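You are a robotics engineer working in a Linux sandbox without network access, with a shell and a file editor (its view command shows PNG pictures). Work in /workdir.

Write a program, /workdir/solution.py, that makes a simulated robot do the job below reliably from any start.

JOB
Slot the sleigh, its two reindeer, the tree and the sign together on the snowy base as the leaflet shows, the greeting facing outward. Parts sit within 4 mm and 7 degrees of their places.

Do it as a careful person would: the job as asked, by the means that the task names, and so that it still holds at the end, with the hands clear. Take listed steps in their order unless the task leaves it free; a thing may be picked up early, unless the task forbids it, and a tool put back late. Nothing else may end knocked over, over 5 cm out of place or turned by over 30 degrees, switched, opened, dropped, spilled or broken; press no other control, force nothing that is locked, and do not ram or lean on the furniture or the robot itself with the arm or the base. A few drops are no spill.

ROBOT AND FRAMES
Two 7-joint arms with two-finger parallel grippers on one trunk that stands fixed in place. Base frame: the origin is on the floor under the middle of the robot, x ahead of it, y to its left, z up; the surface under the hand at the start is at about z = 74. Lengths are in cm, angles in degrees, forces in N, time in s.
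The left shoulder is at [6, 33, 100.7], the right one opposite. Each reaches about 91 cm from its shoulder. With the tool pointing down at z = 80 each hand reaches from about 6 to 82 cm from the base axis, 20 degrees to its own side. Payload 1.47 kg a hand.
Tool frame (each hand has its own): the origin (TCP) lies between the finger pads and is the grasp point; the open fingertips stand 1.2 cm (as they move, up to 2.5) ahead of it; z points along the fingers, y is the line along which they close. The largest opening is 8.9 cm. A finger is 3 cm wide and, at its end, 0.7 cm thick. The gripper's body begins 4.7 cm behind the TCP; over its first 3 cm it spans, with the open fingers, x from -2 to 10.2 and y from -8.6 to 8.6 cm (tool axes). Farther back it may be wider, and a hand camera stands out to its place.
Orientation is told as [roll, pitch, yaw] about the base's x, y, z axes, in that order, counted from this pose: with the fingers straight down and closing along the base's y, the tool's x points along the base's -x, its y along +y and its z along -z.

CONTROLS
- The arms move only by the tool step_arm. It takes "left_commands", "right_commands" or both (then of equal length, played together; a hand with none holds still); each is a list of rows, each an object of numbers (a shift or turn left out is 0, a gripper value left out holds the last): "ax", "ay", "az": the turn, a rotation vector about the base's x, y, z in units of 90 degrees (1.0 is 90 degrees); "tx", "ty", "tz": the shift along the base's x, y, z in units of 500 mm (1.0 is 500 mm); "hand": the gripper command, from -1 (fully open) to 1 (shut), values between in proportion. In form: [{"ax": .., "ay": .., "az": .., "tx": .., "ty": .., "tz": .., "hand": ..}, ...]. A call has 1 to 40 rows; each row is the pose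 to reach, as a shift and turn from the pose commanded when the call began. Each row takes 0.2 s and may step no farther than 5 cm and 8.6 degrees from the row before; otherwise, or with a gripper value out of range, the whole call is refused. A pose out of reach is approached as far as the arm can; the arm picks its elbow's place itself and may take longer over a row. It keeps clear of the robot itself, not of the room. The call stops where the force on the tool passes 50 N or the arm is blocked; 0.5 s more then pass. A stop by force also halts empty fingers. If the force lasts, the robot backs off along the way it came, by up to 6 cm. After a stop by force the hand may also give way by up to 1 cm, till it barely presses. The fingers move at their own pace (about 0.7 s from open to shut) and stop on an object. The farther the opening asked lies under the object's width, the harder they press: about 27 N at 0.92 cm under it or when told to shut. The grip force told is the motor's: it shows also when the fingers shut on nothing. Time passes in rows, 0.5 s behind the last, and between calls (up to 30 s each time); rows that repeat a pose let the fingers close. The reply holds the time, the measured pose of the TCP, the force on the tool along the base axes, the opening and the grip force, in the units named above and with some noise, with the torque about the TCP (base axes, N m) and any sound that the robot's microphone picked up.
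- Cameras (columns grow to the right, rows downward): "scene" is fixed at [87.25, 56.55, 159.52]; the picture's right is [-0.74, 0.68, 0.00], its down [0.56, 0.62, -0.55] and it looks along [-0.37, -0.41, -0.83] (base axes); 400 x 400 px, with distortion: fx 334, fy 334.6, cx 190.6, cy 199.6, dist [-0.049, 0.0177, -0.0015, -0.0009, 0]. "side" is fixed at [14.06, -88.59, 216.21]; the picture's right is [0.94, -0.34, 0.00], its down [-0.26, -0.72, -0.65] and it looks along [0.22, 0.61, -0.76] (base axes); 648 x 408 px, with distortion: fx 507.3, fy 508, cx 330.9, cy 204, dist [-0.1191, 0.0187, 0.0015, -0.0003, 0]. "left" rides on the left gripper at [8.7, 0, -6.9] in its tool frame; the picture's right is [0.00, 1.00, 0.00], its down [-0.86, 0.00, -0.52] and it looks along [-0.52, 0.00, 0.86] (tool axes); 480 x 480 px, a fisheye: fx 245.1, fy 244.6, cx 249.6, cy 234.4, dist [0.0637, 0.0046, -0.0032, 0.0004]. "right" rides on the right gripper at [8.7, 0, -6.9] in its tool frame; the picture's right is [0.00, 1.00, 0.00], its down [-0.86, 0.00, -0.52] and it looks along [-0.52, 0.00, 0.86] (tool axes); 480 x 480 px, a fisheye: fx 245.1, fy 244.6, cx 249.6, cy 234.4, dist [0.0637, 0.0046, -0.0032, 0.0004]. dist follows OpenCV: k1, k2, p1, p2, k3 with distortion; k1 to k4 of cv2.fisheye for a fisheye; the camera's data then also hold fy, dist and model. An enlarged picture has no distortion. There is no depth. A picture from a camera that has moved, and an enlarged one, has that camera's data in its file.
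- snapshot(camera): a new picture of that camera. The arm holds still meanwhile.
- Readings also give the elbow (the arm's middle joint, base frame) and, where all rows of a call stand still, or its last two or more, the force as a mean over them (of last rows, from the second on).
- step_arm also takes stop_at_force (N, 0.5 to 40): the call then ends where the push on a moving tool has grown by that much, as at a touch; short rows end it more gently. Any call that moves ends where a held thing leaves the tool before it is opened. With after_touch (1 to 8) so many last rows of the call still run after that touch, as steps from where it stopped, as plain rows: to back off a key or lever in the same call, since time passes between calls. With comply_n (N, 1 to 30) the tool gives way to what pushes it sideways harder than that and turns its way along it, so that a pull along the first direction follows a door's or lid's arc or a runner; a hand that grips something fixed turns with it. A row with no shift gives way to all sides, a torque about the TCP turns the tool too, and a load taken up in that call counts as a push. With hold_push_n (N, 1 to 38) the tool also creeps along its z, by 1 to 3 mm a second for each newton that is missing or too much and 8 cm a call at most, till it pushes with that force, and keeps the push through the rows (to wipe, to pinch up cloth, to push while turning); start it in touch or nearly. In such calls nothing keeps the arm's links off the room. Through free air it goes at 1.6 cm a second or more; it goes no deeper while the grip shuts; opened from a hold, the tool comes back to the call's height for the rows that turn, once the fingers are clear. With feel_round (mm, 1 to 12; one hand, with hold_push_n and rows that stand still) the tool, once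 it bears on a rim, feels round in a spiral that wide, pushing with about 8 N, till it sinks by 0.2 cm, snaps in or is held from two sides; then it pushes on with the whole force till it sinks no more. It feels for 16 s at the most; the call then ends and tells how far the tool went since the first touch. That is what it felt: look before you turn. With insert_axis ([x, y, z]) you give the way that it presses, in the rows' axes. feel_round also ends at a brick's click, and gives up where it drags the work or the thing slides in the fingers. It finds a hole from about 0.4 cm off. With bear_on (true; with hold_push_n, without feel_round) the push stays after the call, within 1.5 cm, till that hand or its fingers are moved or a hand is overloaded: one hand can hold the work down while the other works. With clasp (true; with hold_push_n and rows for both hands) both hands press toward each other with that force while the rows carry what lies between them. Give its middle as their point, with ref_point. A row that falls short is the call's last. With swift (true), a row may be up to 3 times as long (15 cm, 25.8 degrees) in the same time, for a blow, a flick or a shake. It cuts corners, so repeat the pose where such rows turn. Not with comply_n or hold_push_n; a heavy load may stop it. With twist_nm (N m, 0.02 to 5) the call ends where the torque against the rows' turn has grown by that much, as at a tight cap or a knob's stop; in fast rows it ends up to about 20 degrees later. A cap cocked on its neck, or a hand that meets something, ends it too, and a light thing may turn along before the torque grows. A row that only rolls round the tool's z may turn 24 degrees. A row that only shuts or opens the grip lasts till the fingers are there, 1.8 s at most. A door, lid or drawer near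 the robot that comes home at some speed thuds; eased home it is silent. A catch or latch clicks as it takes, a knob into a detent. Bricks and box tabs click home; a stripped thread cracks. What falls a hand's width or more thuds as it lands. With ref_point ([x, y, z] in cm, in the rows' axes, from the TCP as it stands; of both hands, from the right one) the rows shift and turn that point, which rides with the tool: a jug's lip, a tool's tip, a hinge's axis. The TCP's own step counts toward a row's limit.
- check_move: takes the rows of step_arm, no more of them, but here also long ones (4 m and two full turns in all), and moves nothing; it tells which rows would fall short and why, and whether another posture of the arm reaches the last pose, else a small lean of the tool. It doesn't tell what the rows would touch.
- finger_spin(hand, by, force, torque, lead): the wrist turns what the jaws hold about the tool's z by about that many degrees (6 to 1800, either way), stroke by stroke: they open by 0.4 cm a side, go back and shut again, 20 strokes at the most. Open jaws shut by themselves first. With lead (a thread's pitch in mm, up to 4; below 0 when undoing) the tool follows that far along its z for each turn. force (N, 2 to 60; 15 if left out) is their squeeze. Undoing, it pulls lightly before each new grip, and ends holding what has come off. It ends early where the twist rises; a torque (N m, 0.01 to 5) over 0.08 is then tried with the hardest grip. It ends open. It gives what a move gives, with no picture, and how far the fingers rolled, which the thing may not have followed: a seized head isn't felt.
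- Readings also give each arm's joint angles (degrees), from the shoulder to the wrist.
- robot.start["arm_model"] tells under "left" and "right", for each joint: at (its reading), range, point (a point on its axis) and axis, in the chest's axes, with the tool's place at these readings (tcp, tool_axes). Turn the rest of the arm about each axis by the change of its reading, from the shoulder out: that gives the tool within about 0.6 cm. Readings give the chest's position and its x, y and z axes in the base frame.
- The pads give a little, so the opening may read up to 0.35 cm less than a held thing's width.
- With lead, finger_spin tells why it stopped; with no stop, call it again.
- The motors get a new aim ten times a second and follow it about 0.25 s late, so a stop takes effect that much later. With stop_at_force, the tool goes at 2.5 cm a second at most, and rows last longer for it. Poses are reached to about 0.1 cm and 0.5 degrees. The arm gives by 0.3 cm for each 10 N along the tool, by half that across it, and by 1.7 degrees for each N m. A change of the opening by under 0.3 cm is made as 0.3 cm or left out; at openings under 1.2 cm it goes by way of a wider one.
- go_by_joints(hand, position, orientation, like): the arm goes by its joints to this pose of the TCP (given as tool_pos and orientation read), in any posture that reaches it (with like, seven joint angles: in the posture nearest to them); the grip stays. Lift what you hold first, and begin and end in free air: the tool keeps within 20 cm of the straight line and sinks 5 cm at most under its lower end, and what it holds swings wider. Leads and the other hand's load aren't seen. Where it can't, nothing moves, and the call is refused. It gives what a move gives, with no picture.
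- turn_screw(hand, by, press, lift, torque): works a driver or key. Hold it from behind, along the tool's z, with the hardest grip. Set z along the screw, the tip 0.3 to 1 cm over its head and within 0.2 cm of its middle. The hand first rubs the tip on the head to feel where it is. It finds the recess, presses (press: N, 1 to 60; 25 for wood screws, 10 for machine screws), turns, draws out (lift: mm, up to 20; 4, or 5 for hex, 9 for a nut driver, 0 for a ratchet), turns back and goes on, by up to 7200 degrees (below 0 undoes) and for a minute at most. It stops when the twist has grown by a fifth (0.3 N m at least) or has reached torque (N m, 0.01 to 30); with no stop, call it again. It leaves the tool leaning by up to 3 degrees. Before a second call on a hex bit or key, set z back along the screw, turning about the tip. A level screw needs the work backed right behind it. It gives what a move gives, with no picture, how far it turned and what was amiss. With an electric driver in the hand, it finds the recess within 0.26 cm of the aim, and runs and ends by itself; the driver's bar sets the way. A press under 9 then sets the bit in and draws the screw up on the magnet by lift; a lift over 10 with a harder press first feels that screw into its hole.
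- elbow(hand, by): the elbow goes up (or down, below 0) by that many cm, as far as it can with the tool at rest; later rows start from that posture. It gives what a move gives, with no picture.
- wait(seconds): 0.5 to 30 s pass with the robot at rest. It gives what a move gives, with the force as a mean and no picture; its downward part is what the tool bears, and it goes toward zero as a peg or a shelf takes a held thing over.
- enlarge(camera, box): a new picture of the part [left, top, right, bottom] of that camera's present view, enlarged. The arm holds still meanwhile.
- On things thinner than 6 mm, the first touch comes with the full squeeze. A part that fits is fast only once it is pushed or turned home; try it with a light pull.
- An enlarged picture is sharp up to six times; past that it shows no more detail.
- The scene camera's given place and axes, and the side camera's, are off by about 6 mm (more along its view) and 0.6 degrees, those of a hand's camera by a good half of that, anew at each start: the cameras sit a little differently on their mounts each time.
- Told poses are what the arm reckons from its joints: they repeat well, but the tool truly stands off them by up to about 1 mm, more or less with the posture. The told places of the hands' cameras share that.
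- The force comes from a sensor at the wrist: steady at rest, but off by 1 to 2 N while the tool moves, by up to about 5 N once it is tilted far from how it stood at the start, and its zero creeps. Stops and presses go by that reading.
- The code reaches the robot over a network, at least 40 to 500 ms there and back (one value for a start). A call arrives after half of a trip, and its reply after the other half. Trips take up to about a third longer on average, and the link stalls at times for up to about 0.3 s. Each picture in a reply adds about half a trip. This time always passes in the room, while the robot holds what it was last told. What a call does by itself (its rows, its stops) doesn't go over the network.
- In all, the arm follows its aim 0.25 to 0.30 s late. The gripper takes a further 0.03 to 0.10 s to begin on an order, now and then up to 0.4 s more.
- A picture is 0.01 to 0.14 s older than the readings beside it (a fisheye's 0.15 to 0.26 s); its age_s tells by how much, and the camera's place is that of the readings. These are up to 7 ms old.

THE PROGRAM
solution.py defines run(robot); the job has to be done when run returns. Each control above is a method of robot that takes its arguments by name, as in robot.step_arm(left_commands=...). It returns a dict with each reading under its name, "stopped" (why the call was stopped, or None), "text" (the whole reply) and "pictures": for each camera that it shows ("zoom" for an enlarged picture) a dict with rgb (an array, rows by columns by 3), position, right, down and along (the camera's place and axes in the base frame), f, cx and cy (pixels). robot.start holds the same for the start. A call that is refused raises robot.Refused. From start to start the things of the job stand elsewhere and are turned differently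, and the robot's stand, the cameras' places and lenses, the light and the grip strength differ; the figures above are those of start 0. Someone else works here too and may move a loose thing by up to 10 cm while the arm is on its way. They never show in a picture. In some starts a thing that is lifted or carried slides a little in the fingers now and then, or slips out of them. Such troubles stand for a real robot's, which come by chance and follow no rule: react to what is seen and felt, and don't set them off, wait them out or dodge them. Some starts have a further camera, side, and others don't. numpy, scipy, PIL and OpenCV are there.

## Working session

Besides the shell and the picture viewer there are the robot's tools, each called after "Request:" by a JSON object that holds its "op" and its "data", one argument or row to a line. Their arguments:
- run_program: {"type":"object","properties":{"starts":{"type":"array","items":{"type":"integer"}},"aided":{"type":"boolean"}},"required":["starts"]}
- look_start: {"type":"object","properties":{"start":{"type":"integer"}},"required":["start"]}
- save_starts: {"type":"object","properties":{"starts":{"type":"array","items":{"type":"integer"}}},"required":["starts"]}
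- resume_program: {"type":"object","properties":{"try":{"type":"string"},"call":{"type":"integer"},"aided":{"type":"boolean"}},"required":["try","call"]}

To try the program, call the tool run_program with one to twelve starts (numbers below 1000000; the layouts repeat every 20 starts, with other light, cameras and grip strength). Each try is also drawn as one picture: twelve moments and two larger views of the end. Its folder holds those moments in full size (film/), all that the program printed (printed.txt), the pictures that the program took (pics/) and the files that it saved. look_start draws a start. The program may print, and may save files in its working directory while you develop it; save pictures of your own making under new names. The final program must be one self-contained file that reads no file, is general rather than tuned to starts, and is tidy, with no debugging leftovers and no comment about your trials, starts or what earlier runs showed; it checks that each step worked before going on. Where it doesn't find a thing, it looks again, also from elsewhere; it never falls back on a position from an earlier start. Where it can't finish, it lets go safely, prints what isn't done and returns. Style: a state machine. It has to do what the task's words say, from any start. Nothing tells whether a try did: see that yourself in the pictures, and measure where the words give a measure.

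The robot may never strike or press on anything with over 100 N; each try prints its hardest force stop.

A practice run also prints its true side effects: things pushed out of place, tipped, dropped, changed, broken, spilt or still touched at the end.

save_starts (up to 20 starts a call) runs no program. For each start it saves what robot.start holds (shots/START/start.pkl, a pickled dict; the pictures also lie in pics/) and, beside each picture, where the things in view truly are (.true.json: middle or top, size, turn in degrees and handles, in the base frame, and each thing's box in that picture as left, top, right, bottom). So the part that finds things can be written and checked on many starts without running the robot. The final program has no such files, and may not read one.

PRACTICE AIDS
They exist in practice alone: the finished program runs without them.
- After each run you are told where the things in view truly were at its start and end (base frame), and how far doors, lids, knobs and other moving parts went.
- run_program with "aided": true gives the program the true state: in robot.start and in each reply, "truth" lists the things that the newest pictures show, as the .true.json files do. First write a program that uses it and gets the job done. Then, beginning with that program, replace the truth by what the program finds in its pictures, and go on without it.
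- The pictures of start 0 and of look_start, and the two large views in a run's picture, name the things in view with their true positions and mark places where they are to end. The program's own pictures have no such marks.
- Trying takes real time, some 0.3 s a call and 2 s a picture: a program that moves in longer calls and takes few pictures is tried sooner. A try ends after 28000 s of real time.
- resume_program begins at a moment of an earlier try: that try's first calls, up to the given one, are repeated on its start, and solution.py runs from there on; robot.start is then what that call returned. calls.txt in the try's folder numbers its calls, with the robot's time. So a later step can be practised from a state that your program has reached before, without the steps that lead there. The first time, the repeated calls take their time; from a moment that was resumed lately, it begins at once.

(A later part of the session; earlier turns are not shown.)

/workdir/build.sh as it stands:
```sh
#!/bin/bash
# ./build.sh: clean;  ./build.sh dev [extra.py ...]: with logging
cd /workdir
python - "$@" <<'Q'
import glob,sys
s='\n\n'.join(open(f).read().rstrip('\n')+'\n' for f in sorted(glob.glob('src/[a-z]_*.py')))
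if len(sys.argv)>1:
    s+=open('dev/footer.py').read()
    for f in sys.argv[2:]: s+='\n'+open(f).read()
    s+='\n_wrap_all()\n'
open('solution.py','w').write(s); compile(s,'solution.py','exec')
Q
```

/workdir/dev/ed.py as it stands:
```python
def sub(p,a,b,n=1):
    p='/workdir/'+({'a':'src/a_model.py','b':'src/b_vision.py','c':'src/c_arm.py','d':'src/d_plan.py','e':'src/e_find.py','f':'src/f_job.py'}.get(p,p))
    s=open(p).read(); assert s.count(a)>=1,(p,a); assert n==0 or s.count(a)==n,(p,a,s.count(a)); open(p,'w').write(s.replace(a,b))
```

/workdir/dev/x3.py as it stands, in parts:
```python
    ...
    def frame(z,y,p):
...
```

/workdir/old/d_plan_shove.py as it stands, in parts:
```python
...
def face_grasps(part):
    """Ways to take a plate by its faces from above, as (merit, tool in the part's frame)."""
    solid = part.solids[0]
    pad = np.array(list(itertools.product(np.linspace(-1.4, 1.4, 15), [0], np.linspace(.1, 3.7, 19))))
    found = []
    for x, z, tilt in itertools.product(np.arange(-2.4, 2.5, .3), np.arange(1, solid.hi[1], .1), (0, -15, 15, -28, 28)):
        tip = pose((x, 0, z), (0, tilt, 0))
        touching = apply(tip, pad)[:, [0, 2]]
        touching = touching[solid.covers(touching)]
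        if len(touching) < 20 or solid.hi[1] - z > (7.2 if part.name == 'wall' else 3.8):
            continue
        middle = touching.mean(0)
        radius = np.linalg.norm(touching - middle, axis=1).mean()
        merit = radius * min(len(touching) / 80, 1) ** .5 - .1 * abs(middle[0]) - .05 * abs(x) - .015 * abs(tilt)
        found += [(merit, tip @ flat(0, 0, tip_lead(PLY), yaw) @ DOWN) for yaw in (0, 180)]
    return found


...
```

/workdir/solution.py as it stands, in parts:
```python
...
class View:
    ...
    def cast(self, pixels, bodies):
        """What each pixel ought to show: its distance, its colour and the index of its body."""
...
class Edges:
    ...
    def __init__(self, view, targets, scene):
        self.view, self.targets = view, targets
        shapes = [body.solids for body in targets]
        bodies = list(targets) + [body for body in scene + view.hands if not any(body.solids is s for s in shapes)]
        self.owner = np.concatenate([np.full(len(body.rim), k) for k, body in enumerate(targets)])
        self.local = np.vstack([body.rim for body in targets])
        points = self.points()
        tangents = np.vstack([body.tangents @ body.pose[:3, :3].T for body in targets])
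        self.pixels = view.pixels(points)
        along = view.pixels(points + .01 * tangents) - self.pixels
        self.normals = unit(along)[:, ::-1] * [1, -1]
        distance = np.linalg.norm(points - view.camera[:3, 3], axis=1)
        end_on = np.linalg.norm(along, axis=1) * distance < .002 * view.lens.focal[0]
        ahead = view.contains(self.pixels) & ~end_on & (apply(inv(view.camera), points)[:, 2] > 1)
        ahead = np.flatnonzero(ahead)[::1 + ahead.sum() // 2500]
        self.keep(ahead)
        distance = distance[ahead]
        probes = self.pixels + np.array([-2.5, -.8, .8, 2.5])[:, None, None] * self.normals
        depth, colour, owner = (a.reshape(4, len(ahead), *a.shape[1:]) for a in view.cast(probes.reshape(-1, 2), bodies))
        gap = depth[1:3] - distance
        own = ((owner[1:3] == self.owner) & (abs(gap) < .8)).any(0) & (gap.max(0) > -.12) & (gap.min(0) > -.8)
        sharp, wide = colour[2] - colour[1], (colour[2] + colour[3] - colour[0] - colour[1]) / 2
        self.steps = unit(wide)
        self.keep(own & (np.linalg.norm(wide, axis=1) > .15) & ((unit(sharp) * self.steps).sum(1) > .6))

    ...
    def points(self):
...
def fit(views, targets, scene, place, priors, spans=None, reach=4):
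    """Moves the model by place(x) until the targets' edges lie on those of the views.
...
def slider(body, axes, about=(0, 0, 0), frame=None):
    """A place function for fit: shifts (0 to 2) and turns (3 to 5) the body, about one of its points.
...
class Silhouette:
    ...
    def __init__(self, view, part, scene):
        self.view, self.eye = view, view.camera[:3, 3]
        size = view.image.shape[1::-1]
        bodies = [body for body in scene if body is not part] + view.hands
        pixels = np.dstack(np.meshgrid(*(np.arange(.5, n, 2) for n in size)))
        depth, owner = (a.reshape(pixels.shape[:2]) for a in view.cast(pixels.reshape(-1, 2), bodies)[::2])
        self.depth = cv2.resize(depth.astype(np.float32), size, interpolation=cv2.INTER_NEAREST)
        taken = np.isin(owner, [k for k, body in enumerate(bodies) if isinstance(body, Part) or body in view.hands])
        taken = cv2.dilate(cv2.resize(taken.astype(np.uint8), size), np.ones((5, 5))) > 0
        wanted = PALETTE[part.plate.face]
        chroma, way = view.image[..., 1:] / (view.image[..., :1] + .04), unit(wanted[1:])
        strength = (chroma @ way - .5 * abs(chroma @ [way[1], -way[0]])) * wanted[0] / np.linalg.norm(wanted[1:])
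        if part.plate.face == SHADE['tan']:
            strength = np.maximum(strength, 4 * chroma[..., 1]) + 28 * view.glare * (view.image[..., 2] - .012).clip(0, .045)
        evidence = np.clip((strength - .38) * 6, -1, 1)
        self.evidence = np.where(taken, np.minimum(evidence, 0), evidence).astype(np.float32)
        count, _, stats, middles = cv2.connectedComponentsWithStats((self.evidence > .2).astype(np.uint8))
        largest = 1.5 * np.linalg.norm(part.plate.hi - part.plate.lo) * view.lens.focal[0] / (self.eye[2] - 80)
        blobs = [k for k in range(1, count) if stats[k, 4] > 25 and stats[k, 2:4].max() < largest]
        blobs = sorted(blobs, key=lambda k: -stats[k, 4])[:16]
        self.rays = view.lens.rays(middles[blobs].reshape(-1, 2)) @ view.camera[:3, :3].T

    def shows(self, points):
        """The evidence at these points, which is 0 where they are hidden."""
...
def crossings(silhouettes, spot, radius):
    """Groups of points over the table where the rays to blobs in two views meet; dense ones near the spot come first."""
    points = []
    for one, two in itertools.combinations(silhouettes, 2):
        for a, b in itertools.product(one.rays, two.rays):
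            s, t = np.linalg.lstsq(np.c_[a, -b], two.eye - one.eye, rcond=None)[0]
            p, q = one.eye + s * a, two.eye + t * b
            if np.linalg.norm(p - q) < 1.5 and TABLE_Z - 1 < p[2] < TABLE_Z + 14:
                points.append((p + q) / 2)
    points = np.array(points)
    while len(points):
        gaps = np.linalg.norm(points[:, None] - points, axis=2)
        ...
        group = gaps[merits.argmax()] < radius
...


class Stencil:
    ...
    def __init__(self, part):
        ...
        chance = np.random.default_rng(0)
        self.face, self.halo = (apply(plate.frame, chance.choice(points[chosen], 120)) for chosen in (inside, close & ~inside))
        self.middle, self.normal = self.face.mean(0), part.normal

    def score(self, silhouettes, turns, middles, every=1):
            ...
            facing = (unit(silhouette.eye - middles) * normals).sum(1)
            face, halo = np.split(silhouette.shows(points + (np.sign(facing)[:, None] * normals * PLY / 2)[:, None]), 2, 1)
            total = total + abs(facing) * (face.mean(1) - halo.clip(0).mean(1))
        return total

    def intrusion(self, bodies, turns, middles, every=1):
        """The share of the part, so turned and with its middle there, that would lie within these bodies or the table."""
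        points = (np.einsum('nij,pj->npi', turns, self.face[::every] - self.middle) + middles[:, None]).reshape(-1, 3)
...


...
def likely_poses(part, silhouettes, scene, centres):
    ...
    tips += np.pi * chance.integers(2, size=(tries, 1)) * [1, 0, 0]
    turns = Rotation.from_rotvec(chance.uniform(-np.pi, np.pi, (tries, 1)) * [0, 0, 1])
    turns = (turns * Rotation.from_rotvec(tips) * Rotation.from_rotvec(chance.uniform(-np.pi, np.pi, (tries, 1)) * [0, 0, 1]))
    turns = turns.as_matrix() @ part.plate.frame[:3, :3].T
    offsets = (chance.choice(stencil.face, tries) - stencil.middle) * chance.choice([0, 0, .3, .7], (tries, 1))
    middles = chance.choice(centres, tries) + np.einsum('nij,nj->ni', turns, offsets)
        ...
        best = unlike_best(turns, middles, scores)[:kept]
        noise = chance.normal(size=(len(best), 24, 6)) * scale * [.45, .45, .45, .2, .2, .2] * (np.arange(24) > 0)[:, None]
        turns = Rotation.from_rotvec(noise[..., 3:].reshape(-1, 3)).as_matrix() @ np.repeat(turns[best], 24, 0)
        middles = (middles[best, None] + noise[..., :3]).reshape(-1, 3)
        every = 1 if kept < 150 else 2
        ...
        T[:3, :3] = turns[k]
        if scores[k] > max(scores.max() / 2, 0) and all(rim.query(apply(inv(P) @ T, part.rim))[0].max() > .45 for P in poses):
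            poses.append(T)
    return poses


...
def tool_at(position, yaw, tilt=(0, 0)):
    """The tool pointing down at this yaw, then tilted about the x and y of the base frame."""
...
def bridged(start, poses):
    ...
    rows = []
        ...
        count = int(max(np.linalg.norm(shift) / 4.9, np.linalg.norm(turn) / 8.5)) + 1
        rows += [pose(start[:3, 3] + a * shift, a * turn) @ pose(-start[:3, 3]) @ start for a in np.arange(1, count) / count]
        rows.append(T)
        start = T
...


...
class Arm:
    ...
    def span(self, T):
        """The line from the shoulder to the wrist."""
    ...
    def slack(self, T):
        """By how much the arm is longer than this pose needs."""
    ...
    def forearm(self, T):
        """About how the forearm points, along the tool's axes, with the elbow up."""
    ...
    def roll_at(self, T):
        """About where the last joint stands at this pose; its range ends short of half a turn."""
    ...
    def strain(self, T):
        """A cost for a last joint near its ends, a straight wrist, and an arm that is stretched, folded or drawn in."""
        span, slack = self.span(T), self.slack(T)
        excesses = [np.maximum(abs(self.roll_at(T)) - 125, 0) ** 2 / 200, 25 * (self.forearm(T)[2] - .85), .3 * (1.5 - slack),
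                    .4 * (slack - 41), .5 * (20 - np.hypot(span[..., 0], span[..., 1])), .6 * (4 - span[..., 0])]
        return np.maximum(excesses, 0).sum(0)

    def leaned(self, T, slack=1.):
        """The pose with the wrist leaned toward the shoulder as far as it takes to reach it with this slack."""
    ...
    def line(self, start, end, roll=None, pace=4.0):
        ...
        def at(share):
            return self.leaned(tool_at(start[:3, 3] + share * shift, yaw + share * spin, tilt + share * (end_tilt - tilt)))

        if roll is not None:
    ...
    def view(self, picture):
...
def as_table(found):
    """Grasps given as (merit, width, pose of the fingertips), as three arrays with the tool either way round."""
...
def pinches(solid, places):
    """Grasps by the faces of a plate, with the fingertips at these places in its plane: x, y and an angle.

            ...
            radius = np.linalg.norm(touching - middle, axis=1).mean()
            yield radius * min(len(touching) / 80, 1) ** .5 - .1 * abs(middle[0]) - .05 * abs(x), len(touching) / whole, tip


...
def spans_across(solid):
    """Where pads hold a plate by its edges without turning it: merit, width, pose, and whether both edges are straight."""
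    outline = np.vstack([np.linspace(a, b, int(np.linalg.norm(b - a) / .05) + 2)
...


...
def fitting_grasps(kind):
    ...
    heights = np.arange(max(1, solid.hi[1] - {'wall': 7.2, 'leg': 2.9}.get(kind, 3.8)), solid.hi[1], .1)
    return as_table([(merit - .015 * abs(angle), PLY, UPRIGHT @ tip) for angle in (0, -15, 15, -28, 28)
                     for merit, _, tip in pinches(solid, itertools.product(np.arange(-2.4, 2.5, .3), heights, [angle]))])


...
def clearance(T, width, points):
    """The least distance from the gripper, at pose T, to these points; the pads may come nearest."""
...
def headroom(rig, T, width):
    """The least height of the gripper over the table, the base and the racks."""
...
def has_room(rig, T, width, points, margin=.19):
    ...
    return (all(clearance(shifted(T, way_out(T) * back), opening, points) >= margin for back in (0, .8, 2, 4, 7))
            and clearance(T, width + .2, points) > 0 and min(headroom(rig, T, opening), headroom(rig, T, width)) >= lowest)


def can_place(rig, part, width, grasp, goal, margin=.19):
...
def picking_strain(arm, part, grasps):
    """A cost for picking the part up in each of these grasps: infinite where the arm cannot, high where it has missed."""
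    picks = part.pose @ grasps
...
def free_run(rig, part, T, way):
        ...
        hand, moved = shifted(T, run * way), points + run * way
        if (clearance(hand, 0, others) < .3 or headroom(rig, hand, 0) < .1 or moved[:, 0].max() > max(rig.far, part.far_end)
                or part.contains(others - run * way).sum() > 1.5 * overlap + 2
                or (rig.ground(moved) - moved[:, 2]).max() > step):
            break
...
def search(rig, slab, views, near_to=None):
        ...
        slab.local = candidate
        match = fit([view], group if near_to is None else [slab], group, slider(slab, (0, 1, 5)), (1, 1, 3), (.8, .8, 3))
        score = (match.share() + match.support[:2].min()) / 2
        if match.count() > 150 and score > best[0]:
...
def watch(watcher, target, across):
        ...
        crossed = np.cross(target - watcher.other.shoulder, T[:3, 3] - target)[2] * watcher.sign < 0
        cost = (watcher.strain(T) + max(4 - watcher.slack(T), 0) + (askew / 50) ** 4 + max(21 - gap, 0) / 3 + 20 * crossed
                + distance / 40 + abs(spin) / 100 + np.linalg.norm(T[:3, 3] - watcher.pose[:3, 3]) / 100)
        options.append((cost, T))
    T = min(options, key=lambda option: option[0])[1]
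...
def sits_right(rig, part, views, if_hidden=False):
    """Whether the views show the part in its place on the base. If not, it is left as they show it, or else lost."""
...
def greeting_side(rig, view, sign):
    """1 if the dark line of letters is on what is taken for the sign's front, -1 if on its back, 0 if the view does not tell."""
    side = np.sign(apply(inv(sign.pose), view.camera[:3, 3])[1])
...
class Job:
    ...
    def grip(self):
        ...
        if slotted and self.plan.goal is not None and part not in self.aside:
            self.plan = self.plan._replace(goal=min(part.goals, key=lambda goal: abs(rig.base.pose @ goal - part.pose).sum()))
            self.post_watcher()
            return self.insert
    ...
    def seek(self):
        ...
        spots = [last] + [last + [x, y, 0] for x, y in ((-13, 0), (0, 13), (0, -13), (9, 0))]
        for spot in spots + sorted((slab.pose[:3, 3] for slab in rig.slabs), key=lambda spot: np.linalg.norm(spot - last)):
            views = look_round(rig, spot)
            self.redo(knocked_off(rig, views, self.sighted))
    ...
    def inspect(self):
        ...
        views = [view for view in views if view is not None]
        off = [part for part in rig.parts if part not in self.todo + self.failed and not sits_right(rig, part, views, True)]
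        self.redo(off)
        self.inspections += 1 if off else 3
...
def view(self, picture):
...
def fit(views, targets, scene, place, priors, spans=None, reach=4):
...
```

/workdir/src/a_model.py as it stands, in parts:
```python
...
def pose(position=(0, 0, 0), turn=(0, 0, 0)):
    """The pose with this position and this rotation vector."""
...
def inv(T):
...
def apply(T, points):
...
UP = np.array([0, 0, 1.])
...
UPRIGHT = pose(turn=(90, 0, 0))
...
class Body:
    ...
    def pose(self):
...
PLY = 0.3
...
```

```bash
cd /workdir/dev; cat > e1.py <<'EOF'
from ed import sub
sub('b', """        depth, colour, owner = (a.reshape(4, len(ahead), *a.shape[1:]) for a in view.cast(probes.reshape(-1, 2), bodies))
""", """        expected = view.cast(probes.reshape(-1, 2), bodies)
        depth, colour, owner = (a.reshape(4, len(ahead), *a.shape[1:]) for a in expected)
""")
sub('b', """            strength = np.maximum(strength, 4 * chroma[..., 1]) + 28 * view.glare * (view.image[..., 2] - .012).clip(0, .045)
""", """            washed_out = 28 * view.glare * (view.image[..., 2] - .012).clip(0, .045)
            strength = np.maximum(strength, 4 * chroma[..., 1]) + washed_out
""")
sub('b', '''"""Groups of points over the table where the rays to blobs in two views meet; dense ones near the spot come first."""''',
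 '''"""Groups of points where the rays to blobs in two views meet; dense ones near the spot come first."""''')
sub('b', """        self.face, self.halo = (apply(plate.frame, chance.choice(points[chosen], 120)) for chosen in (inside, close & ~inside))
""", """        self.face, self.halo = (apply(plate.frame, chance.choice(points[chosen], 120))
                                for chosen in (inside, close & ~inside))
""")
sub('b', """            face, halo = np.split(silhouette.shows(points + (np.sign(facing)[:, None] * normals * PLY / 2)[:, None]), 2, 1)
""", """            near_side = np.sign(facing)[:, None] * normals * PLY / 2
            face, halo = np.split(silhouette.shows(points + near_side[:, None]), 2, 1)
""")
sub('b', '''"""The share of the part, so turned and with its middle there, that would lie within these bodies or the table."""''',
 '''"""The share of the part, so turned and with its middle there, that lies within these bodies or the table."""''')
sub('b', """    turns = Rotation.from_rotvec(chance.uniform(-np.pi, np.pi, (tries, 1)) * [0, 0, 1])
    turns = (turns * Rotation.from_rotvec(tips) * Rotation.from_rotvec(chance.uniform(-np.pi, np.pi, (tries, 1)) * [0, 0, 1]))
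    turns = turns.as_matrix() @ part.plate.frame[:3, :3].T
""", """    headings, spins = (Rotation.from_rotvec(chance.uniform(-np.pi, np.pi, (tries, 1)) * UP) for _ in range(2))
    turns = (headings * Rotation.from_rotvec(tips) * spins).as_matrix() @ part.plate.frame[:3, :3].T
""")
sub('b', """        noise = chance.normal(size=(len(best), 24, 6)) * scale * [.45, .45, .45, .2, .2, .2] * (np.arange(24) > 0)[:, None]
""", """        noise = chance.normal(size=(len(best), 24, 6)) * scale * [.45, .45, .45, .2, .2, .2]
        noise[:, 0] = 0
""")
sub('b', """        if scores[k] > max(scores.max() / 2, 0) and all(rim.query(apply(inv(P) @ T, part.rim))[0].max() > .45 for P in poses):
""", """        good = scores[k] > max(scores.max() / 2, 0)
        if good and all(rim.query(apply(inv(P) @ T, part.rim))[0].max() > .45 for P in poses):
""")
sub('c', """        rows += [pose(start[:3, 3] + a * shift, a * turn) @ pose(-start[:3, 3]) @ start for a in np.arange(1, count) / count]
""", """        rows += [pose(start[:3, 3] + share * shift, share * turn) @ pose(-start[:3, 3]) @ start
                 for share in np.arange(1, count) / count]
""")
sub('c', """        excesses = [np.maximum(abs(self.roll_at(T)) - 125, 0) ** 2 / 200, 25 * (self.forearm(T)[2] - .85), .3 * (1.5 - slack),
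                    .4 * (slack - 41), .5 * (20 - np.hypot(span[..., 0], span[..., 1])), .6 * (4 - span[..., 0])]
""", """        excesses = [np.maximum(abs(self.roll_at(T)) - 125, 0) ** 2 / 200, 25 * (self.forearm(T)[2] - .85),
                    .3 * (1.5 - slack), .4 * (slack - 41),
                    .5 * (20 - np.hypot(span[..., 0], span[..., 1])), .6 * (4 - span[..., 0])]
""")
sub('c', """            return self.leaned(tool_at(start[:3, 3] + share * shift, yaw + share * spin, tilt + share * (end_tilt - tilt)))
""", """            position = start[:3, 3] + share * shift
            return self.leaned(tool_at(position, yaw + share * spin, tilt + share * (end_tilt - tilt)))
""")
sub('d', """            yield radius * min(len(touching) / 80, 1) ** .5 - .1 * abs(middle[0]) - .05 * abs(x), len(touching) / whole, tip
""", """            merit = radius * min(len(touching) / 80, 1) ** .5 - .1 * abs(middle[0]) - .05 * abs(x)
            yield merit, len(touching) / whole, tip
""")
sub('d', '''"""Where pads hold a plate by its edges without turning it: merit, width, pose, and whether both edges are straight."""''',
 '''"""Where pads hold a plate by its edges without turning it: merit, width, pose, and whether they are straight."""''')
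sub('d', """    return as_table([(merit - .015 * abs(angle), PLY, UPRIGHT @ tip) for angle in (0, -15, 15, -28, 28)
                     for merit, _, tip in pinches(solid, itertools.product(np.arange(-2.4, 2.5, .3), heights, [angle]))])
""", """    along = np.arange(-2.4, 2.5, .3)
    return as_table([(merit - .015 * abs(angle), PLY, UPRIGHT @ tip) for angle in (0, -15, 15, -28, 28)
                     for merit, _, tip in pinches(solid, itertools.product(along, heights, [angle]))])
""")
sub('d', """            and clearance(T, width + .2, points) > 0 and min(headroom(rig, T, opening), headroom(rig, T, width)) >= lowest)
""", """            and clearance(T, width + .2, points) > 0
            and min(headroom(rig, T, opening), headroom(rig, T, width)) >= lowest)
""")
sub('d', '''"""A cost for picking the part up in each of these grasps: infinite where the arm cannot, high where it has missed."""''',
 '''"""A cost for picking the part up in each grasp: infinite where the arm cannot, high where it has missed."""''')
sub('d', """        if (clearance(hand, 0, others) < .3 or headroom(rig, hand, 0) < .1 or moved[:, 0].max() > max(rig.far, part.far_end)
""", """        if (clearance(hand, 0, others) < .3 or headroom(rig, hand, 0) < .1
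                or moved[:, 0].max() > max(rig.far, part.far_end)
""")
sub('e', """        match = fit([view], group if near_to is None else [slab], group, slider(slab, (0, 1, 5)), (1, 1, 3), (.8, .8, 3))
""", """        targets = group if near_to is None else [slab]
        match = fit([view], targets, group, slider(slab, (0, 1, 5)), (1, 1, 3), (.8, .8, 3))
""")
sub('e', """        cost = (watcher.strain(T) + max(4 - watcher.slack(T), 0) + (askew / 50) ** 4 + max(21 - gap, 0) / 3 + 20 * crossed
                + distance / 40 + abs(spin) / 100 + np.linalg.norm(T[:3, 3] - watcher.pose[:3, 3]) / 100)
""", """        cost = (watcher.strain(T) + max(4 - watcher.slack(T), 0) + (askew / 50) ** 4 + max(21 - gap, 0) / 3
                + 20 * crossed + distance / 40 + abs(spin) / 100 + np.linalg.norm(T[:3, 3] - watcher.pose[:3, 3]) / 100)
""")
sub('e', '''"""1 if the dark line of letters is on what is taken for the sign's front, -1 if on its back, 0 if the view does not tell."""''',
 '''"""1 if the dark line of letters is on what is taken for the sign's front, -1 if on its back, 0 if unclear."""''')
sub('f', """            self.plan = self.plan._replace(goal=min(part.goals, key=lambda goal: abs(rig.base.pose @ goal - part.pose).sum()))
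""", """            nearest = min(part.goals, key=lambda goal: abs(rig.base.pose @ goal - part.pose).sum())
            self.plan = self.plan._replace(goal=nearest)
""")
sub('f', """        for spot in spots + sorted((slab.pose[:3, 3] for slab in rig.slabs), key=lambda spot: np.linalg.norm(spot - last)):
""", """        spots += sorted((slab.pose[:3, 3] for slab in rig.slabs), key=lambda spot: np.linalg.norm(spot - last))
        for spot in spots:
""")
sub('f', """        off = [part for part in rig.parts if part not in self.todo + self.failed and not sits_right(rig, part, views, True)]
""", """        mounted = [part for part in rig.parts if part not in self.todo + self.failed]
        off = [part for part in mounted if not sits_right(rig, part, views, True)]
""")
EOF
python e1.py; rm e1.py; cd ..; awk 'length>120{print FILENAME":"FNR": "length}' src/*.py; grep -n "^UP\b\|^UP,\|UP =" src/a_model.py; ./build.sh; python -m pyflakes solution.py 2>&1 | head; wc solution.py; sed -n 40,215p src/a_model.py
```

```text
82:UP = np.array([0, 0, 1.])
python3.13: No module named pyflakes
  2664  16083 129613 solution.py

def apply(T, points):
    return np.asarray(points, float) @ T[:3, :3].T + T[:3, 3]


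def turn_of(T):
    return Rotation.from_matrix(T[:3, :3]).as_rotvec(degrees=True)


def yaw_of(T):
    return float(np.degrees(np.arctan2(T[1, 0], T[0, 0])))


def wrap(angle):
    return (angle + 180) % 360 - 180


def unit(v):
    return v / np.maximum(np.linalg.norm(v, axis=-1, keepdims=True), 1e-9)


def raised(T, dz):
    return flat(0, 0, dz) @ T


def at_height(T, z):
    return raised(T, z - T[2, 3])


def shifted(T, shift):
    return pose(shift) @ T


def angle_between(a, b):
    return np.degrees(np.arccos(np.clip((unit(a) * unit(b)).sum(-1), -1, 1)))


def near(points, spot, radius):
    """Those of the points that lie, seen from above, within this radius of the spot."""
    return points[np.linalg.norm(points[:, :2] - spot[:2], axis=1) < radius]


UP = np.array([0, 0, 1.])
DOWN = pose(turn=(0, 180, 0))
UPRIGHT = pose(turn=(90, 0, 0))
OVER = pose(turn=(180, 0, 0))

# ------------------------------------------------------------------ shapes

COLOURS = {
    'table': (.68, .68, .68), 'snow': (.90, .89, .88), 'burnt': (.12, .11, .10),
    'brown': (.45, .27, .11), 'green': (.14, .32, .13), 'yellow': (.50, .38, .06),
    'tan': (.62, .50, .36), 'amber': (.50, .27, .09), 'rack': (.35, .36, .37),
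    'rail': (.45, .48, .50), 'shade': (.13, .15, .16), 'pad': (.10, .10, .10),
    'unknown': (np.nan,) * 3,
}
SHADE = {name: k for k, name in enumerate(COLOURS)}
GRAIN = 0.02


def loop(text):
    return np.array([point.split(',') for point in text.split()], float)


def mirrored(text):
    """A symmetric outline from its right half, which starts and ends on the axis."""
    half = loop(text)
    return np.vstack([half, half[-2:0:-1] * [-1, 1]])


def oblong(x, y, length, width):
    return np.array([[-1, -1], [1, -1], [1, 1], [-1, 1]]) * [length / 2, width / 2] + [x, y]


class Solid:
    """An outline with holes, drawn out from lo to hi along the third axis of its frame."""

    def __init__(self, loops, lo, hi, face, side, frame=np.eye(4), spacing=0.15):
        self.loops, self.frame = loops, frame
        self.face, self.side = SHADE[face], SHADE[side]
        self.lo, self.hi = np.r_[loops[0].min(0), lo], np.r_[loops[0].max(0), hi]
        self.mask = None
        if len(loops) > 1 or len(loops[0]) > 4:
            columns, rows = np.ceil((self.hi - self.lo)[:2] / GRAIN).astype(int) + 1
            self.mask = np.zeros((rows, columns), np.uint8)
            cv2.fillPoly(self.mask, [np.rint((c - self.lo[:2]) / GRAIN).astype(np.int32) for c in loops], 1)
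        points, tangents = [], []
        for corners in loops:
            for a, b in zip(corners, np.roll(corners, -1, 0)):
                length = np.linalg.norm(b - a)
                count = max(1, round(length / (spacing if length < 10 else .4)))
                points += [a + (b - a) * (k + .5) / count for k in range(count)]
                tangents += [(b - a) / length] * count
        self.rim = apply(frame, np.vstack([np.c_[points, np.full(len(points), z)] for z in (lo, hi)]))
        self.tangents = np.tile(np.c_[tangents, np.zeros(len(points))] @ frame[:3, :3].T, (2, 1))

    def grid(self, spacing, margin=0.):
        """Evenly spaced points on and round the outline's plane."""
        xs, ys = (np.arange(self.lo[k] - margin + spacing / 2, self.hi[k] + margin, spacing) for k in (0, 1))
        return np.array(list(itertools.product(xs, ys, [0.])))

    def covers(self, xy):
        cell = np.rint((xy - self.lo[:2]) / GRAIN).astype(int)
        rows, columns = self.mask.shape
        within = (cell >= 0).all(-1) & (cell < [columns, rows]).all(-1)
        return within & (self.mask[cell[..., 1].clip(0, rows - 1), cell[..., 0].clip(0, columns - 1)] > 0)


def block(xs, ys, zs, face, side=None):
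    outline = oblong(np.mean(xs), np.mean(ys), abs(xs[1] - xs[0]), abs(ys[1] - ys[0]))
    return Solid([outline], min(zs), max(zs), face, side or face, spacing=0.4)


class Body:
    """A rigid thing. Its pose is kept relative to its parent, so it moves along with that."""

    def __init__(self, name, solids, traced=None):
        self.name, self.solids = name, solids
        self.parent, self.local = None, None
        traced = solids[:traced]
        self.rim = np.vstack([solid.rim for solid in traced])
        self.tangents = np.vstack([solid.tangents for solid in traced])

    @property
    def pose(self):
        return self.local if self.parent is None else self.parent.pose @ self.local

    @property
    def far_end(self):
        return apply(self.pose, self.rim)[:, 0].max()

    @property
    def lighting(self):
        """How bright the faces and the sides are, against their listed colours."""
        return 1, 1

    def contains(self, points):
        """Which of these points lie within it."""
        local, inside = apply(inv(self.pose @ self.solids[0].frame), points), np.zeros(len(points), bool)
        for solid in self.solids:
            within = np.flatnonzero((local[:, 2] > solid.lo[2]) & (local[:, 2] < solid.hi[2]))
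            within = within[((local[within] > solid.lo) & (local[within] < solid.hi)).all(1)]
            inside[within] |= True if solid.mask is None else solid.covers(local[within, :2])
        return inside

    def attach(self, parent, local=None):
        world = self.pose if local is None else None
        self.parent = parent
        self.local = local if local is not None else (world if parent is None else inv(parent.pose) @ world)


class Slab(Body):
    """The base or a rack, which stands loose on the table. Its frame lies in its top."""

    def __init__(self, name, solids, size, traced=None):
        super().__init__(name, solids, traced)
        self.size, self.drawn = size, 0.
        self.lows, self.highs = np.array([solid.lo for solid in solids]), np.array([solid.hi for solid in solids])

    def heights(self, points, margin=0.):
        """The height of its top under each point or within the margin of it, or else that of the table."""
        local = apply(inv(self.pose), points)[:, None, :2]
        over = ((local > self.lows[:, :2] - margin) & (local < self.highs[:, :2] + margin)).all(2)
        return np.where(over, self.pose[2, 3] + self.highs[:, 2], TABLE_Z).max(1)


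# ------------------------------------------------------------------ the kit

PLY = 0.3
TABLE_Z = 74.0
BASE_SIZE = (38.0, 14.0, 1.6)
RACK_SIZE = (19.94, 25.94, 1.3)
RAIL_LENGTH, RAIL_HEIGHT, RAIL_GAP, RAIL_SPAN = 19.45, 0.8, 0.16, 0.76
SLOTS = ([oblong(x, y, 1.85, .325) for x in (-6.7, 1.3) for y in (-2.5, 2.5)]
         + [oblong(-15.2, 1.4, 1.85, .325), oblong(-2.2, -5.7, 4.45, .325)]
         + [oblong(x, y, .325, 3.05) for x, y in ((10.7, -3), (13.9, -3), (12.1, 3.2), (15.3, 3.2))])
```

```bash
cd /workdir; ./build.sh dev
```

```text
(no output)
```

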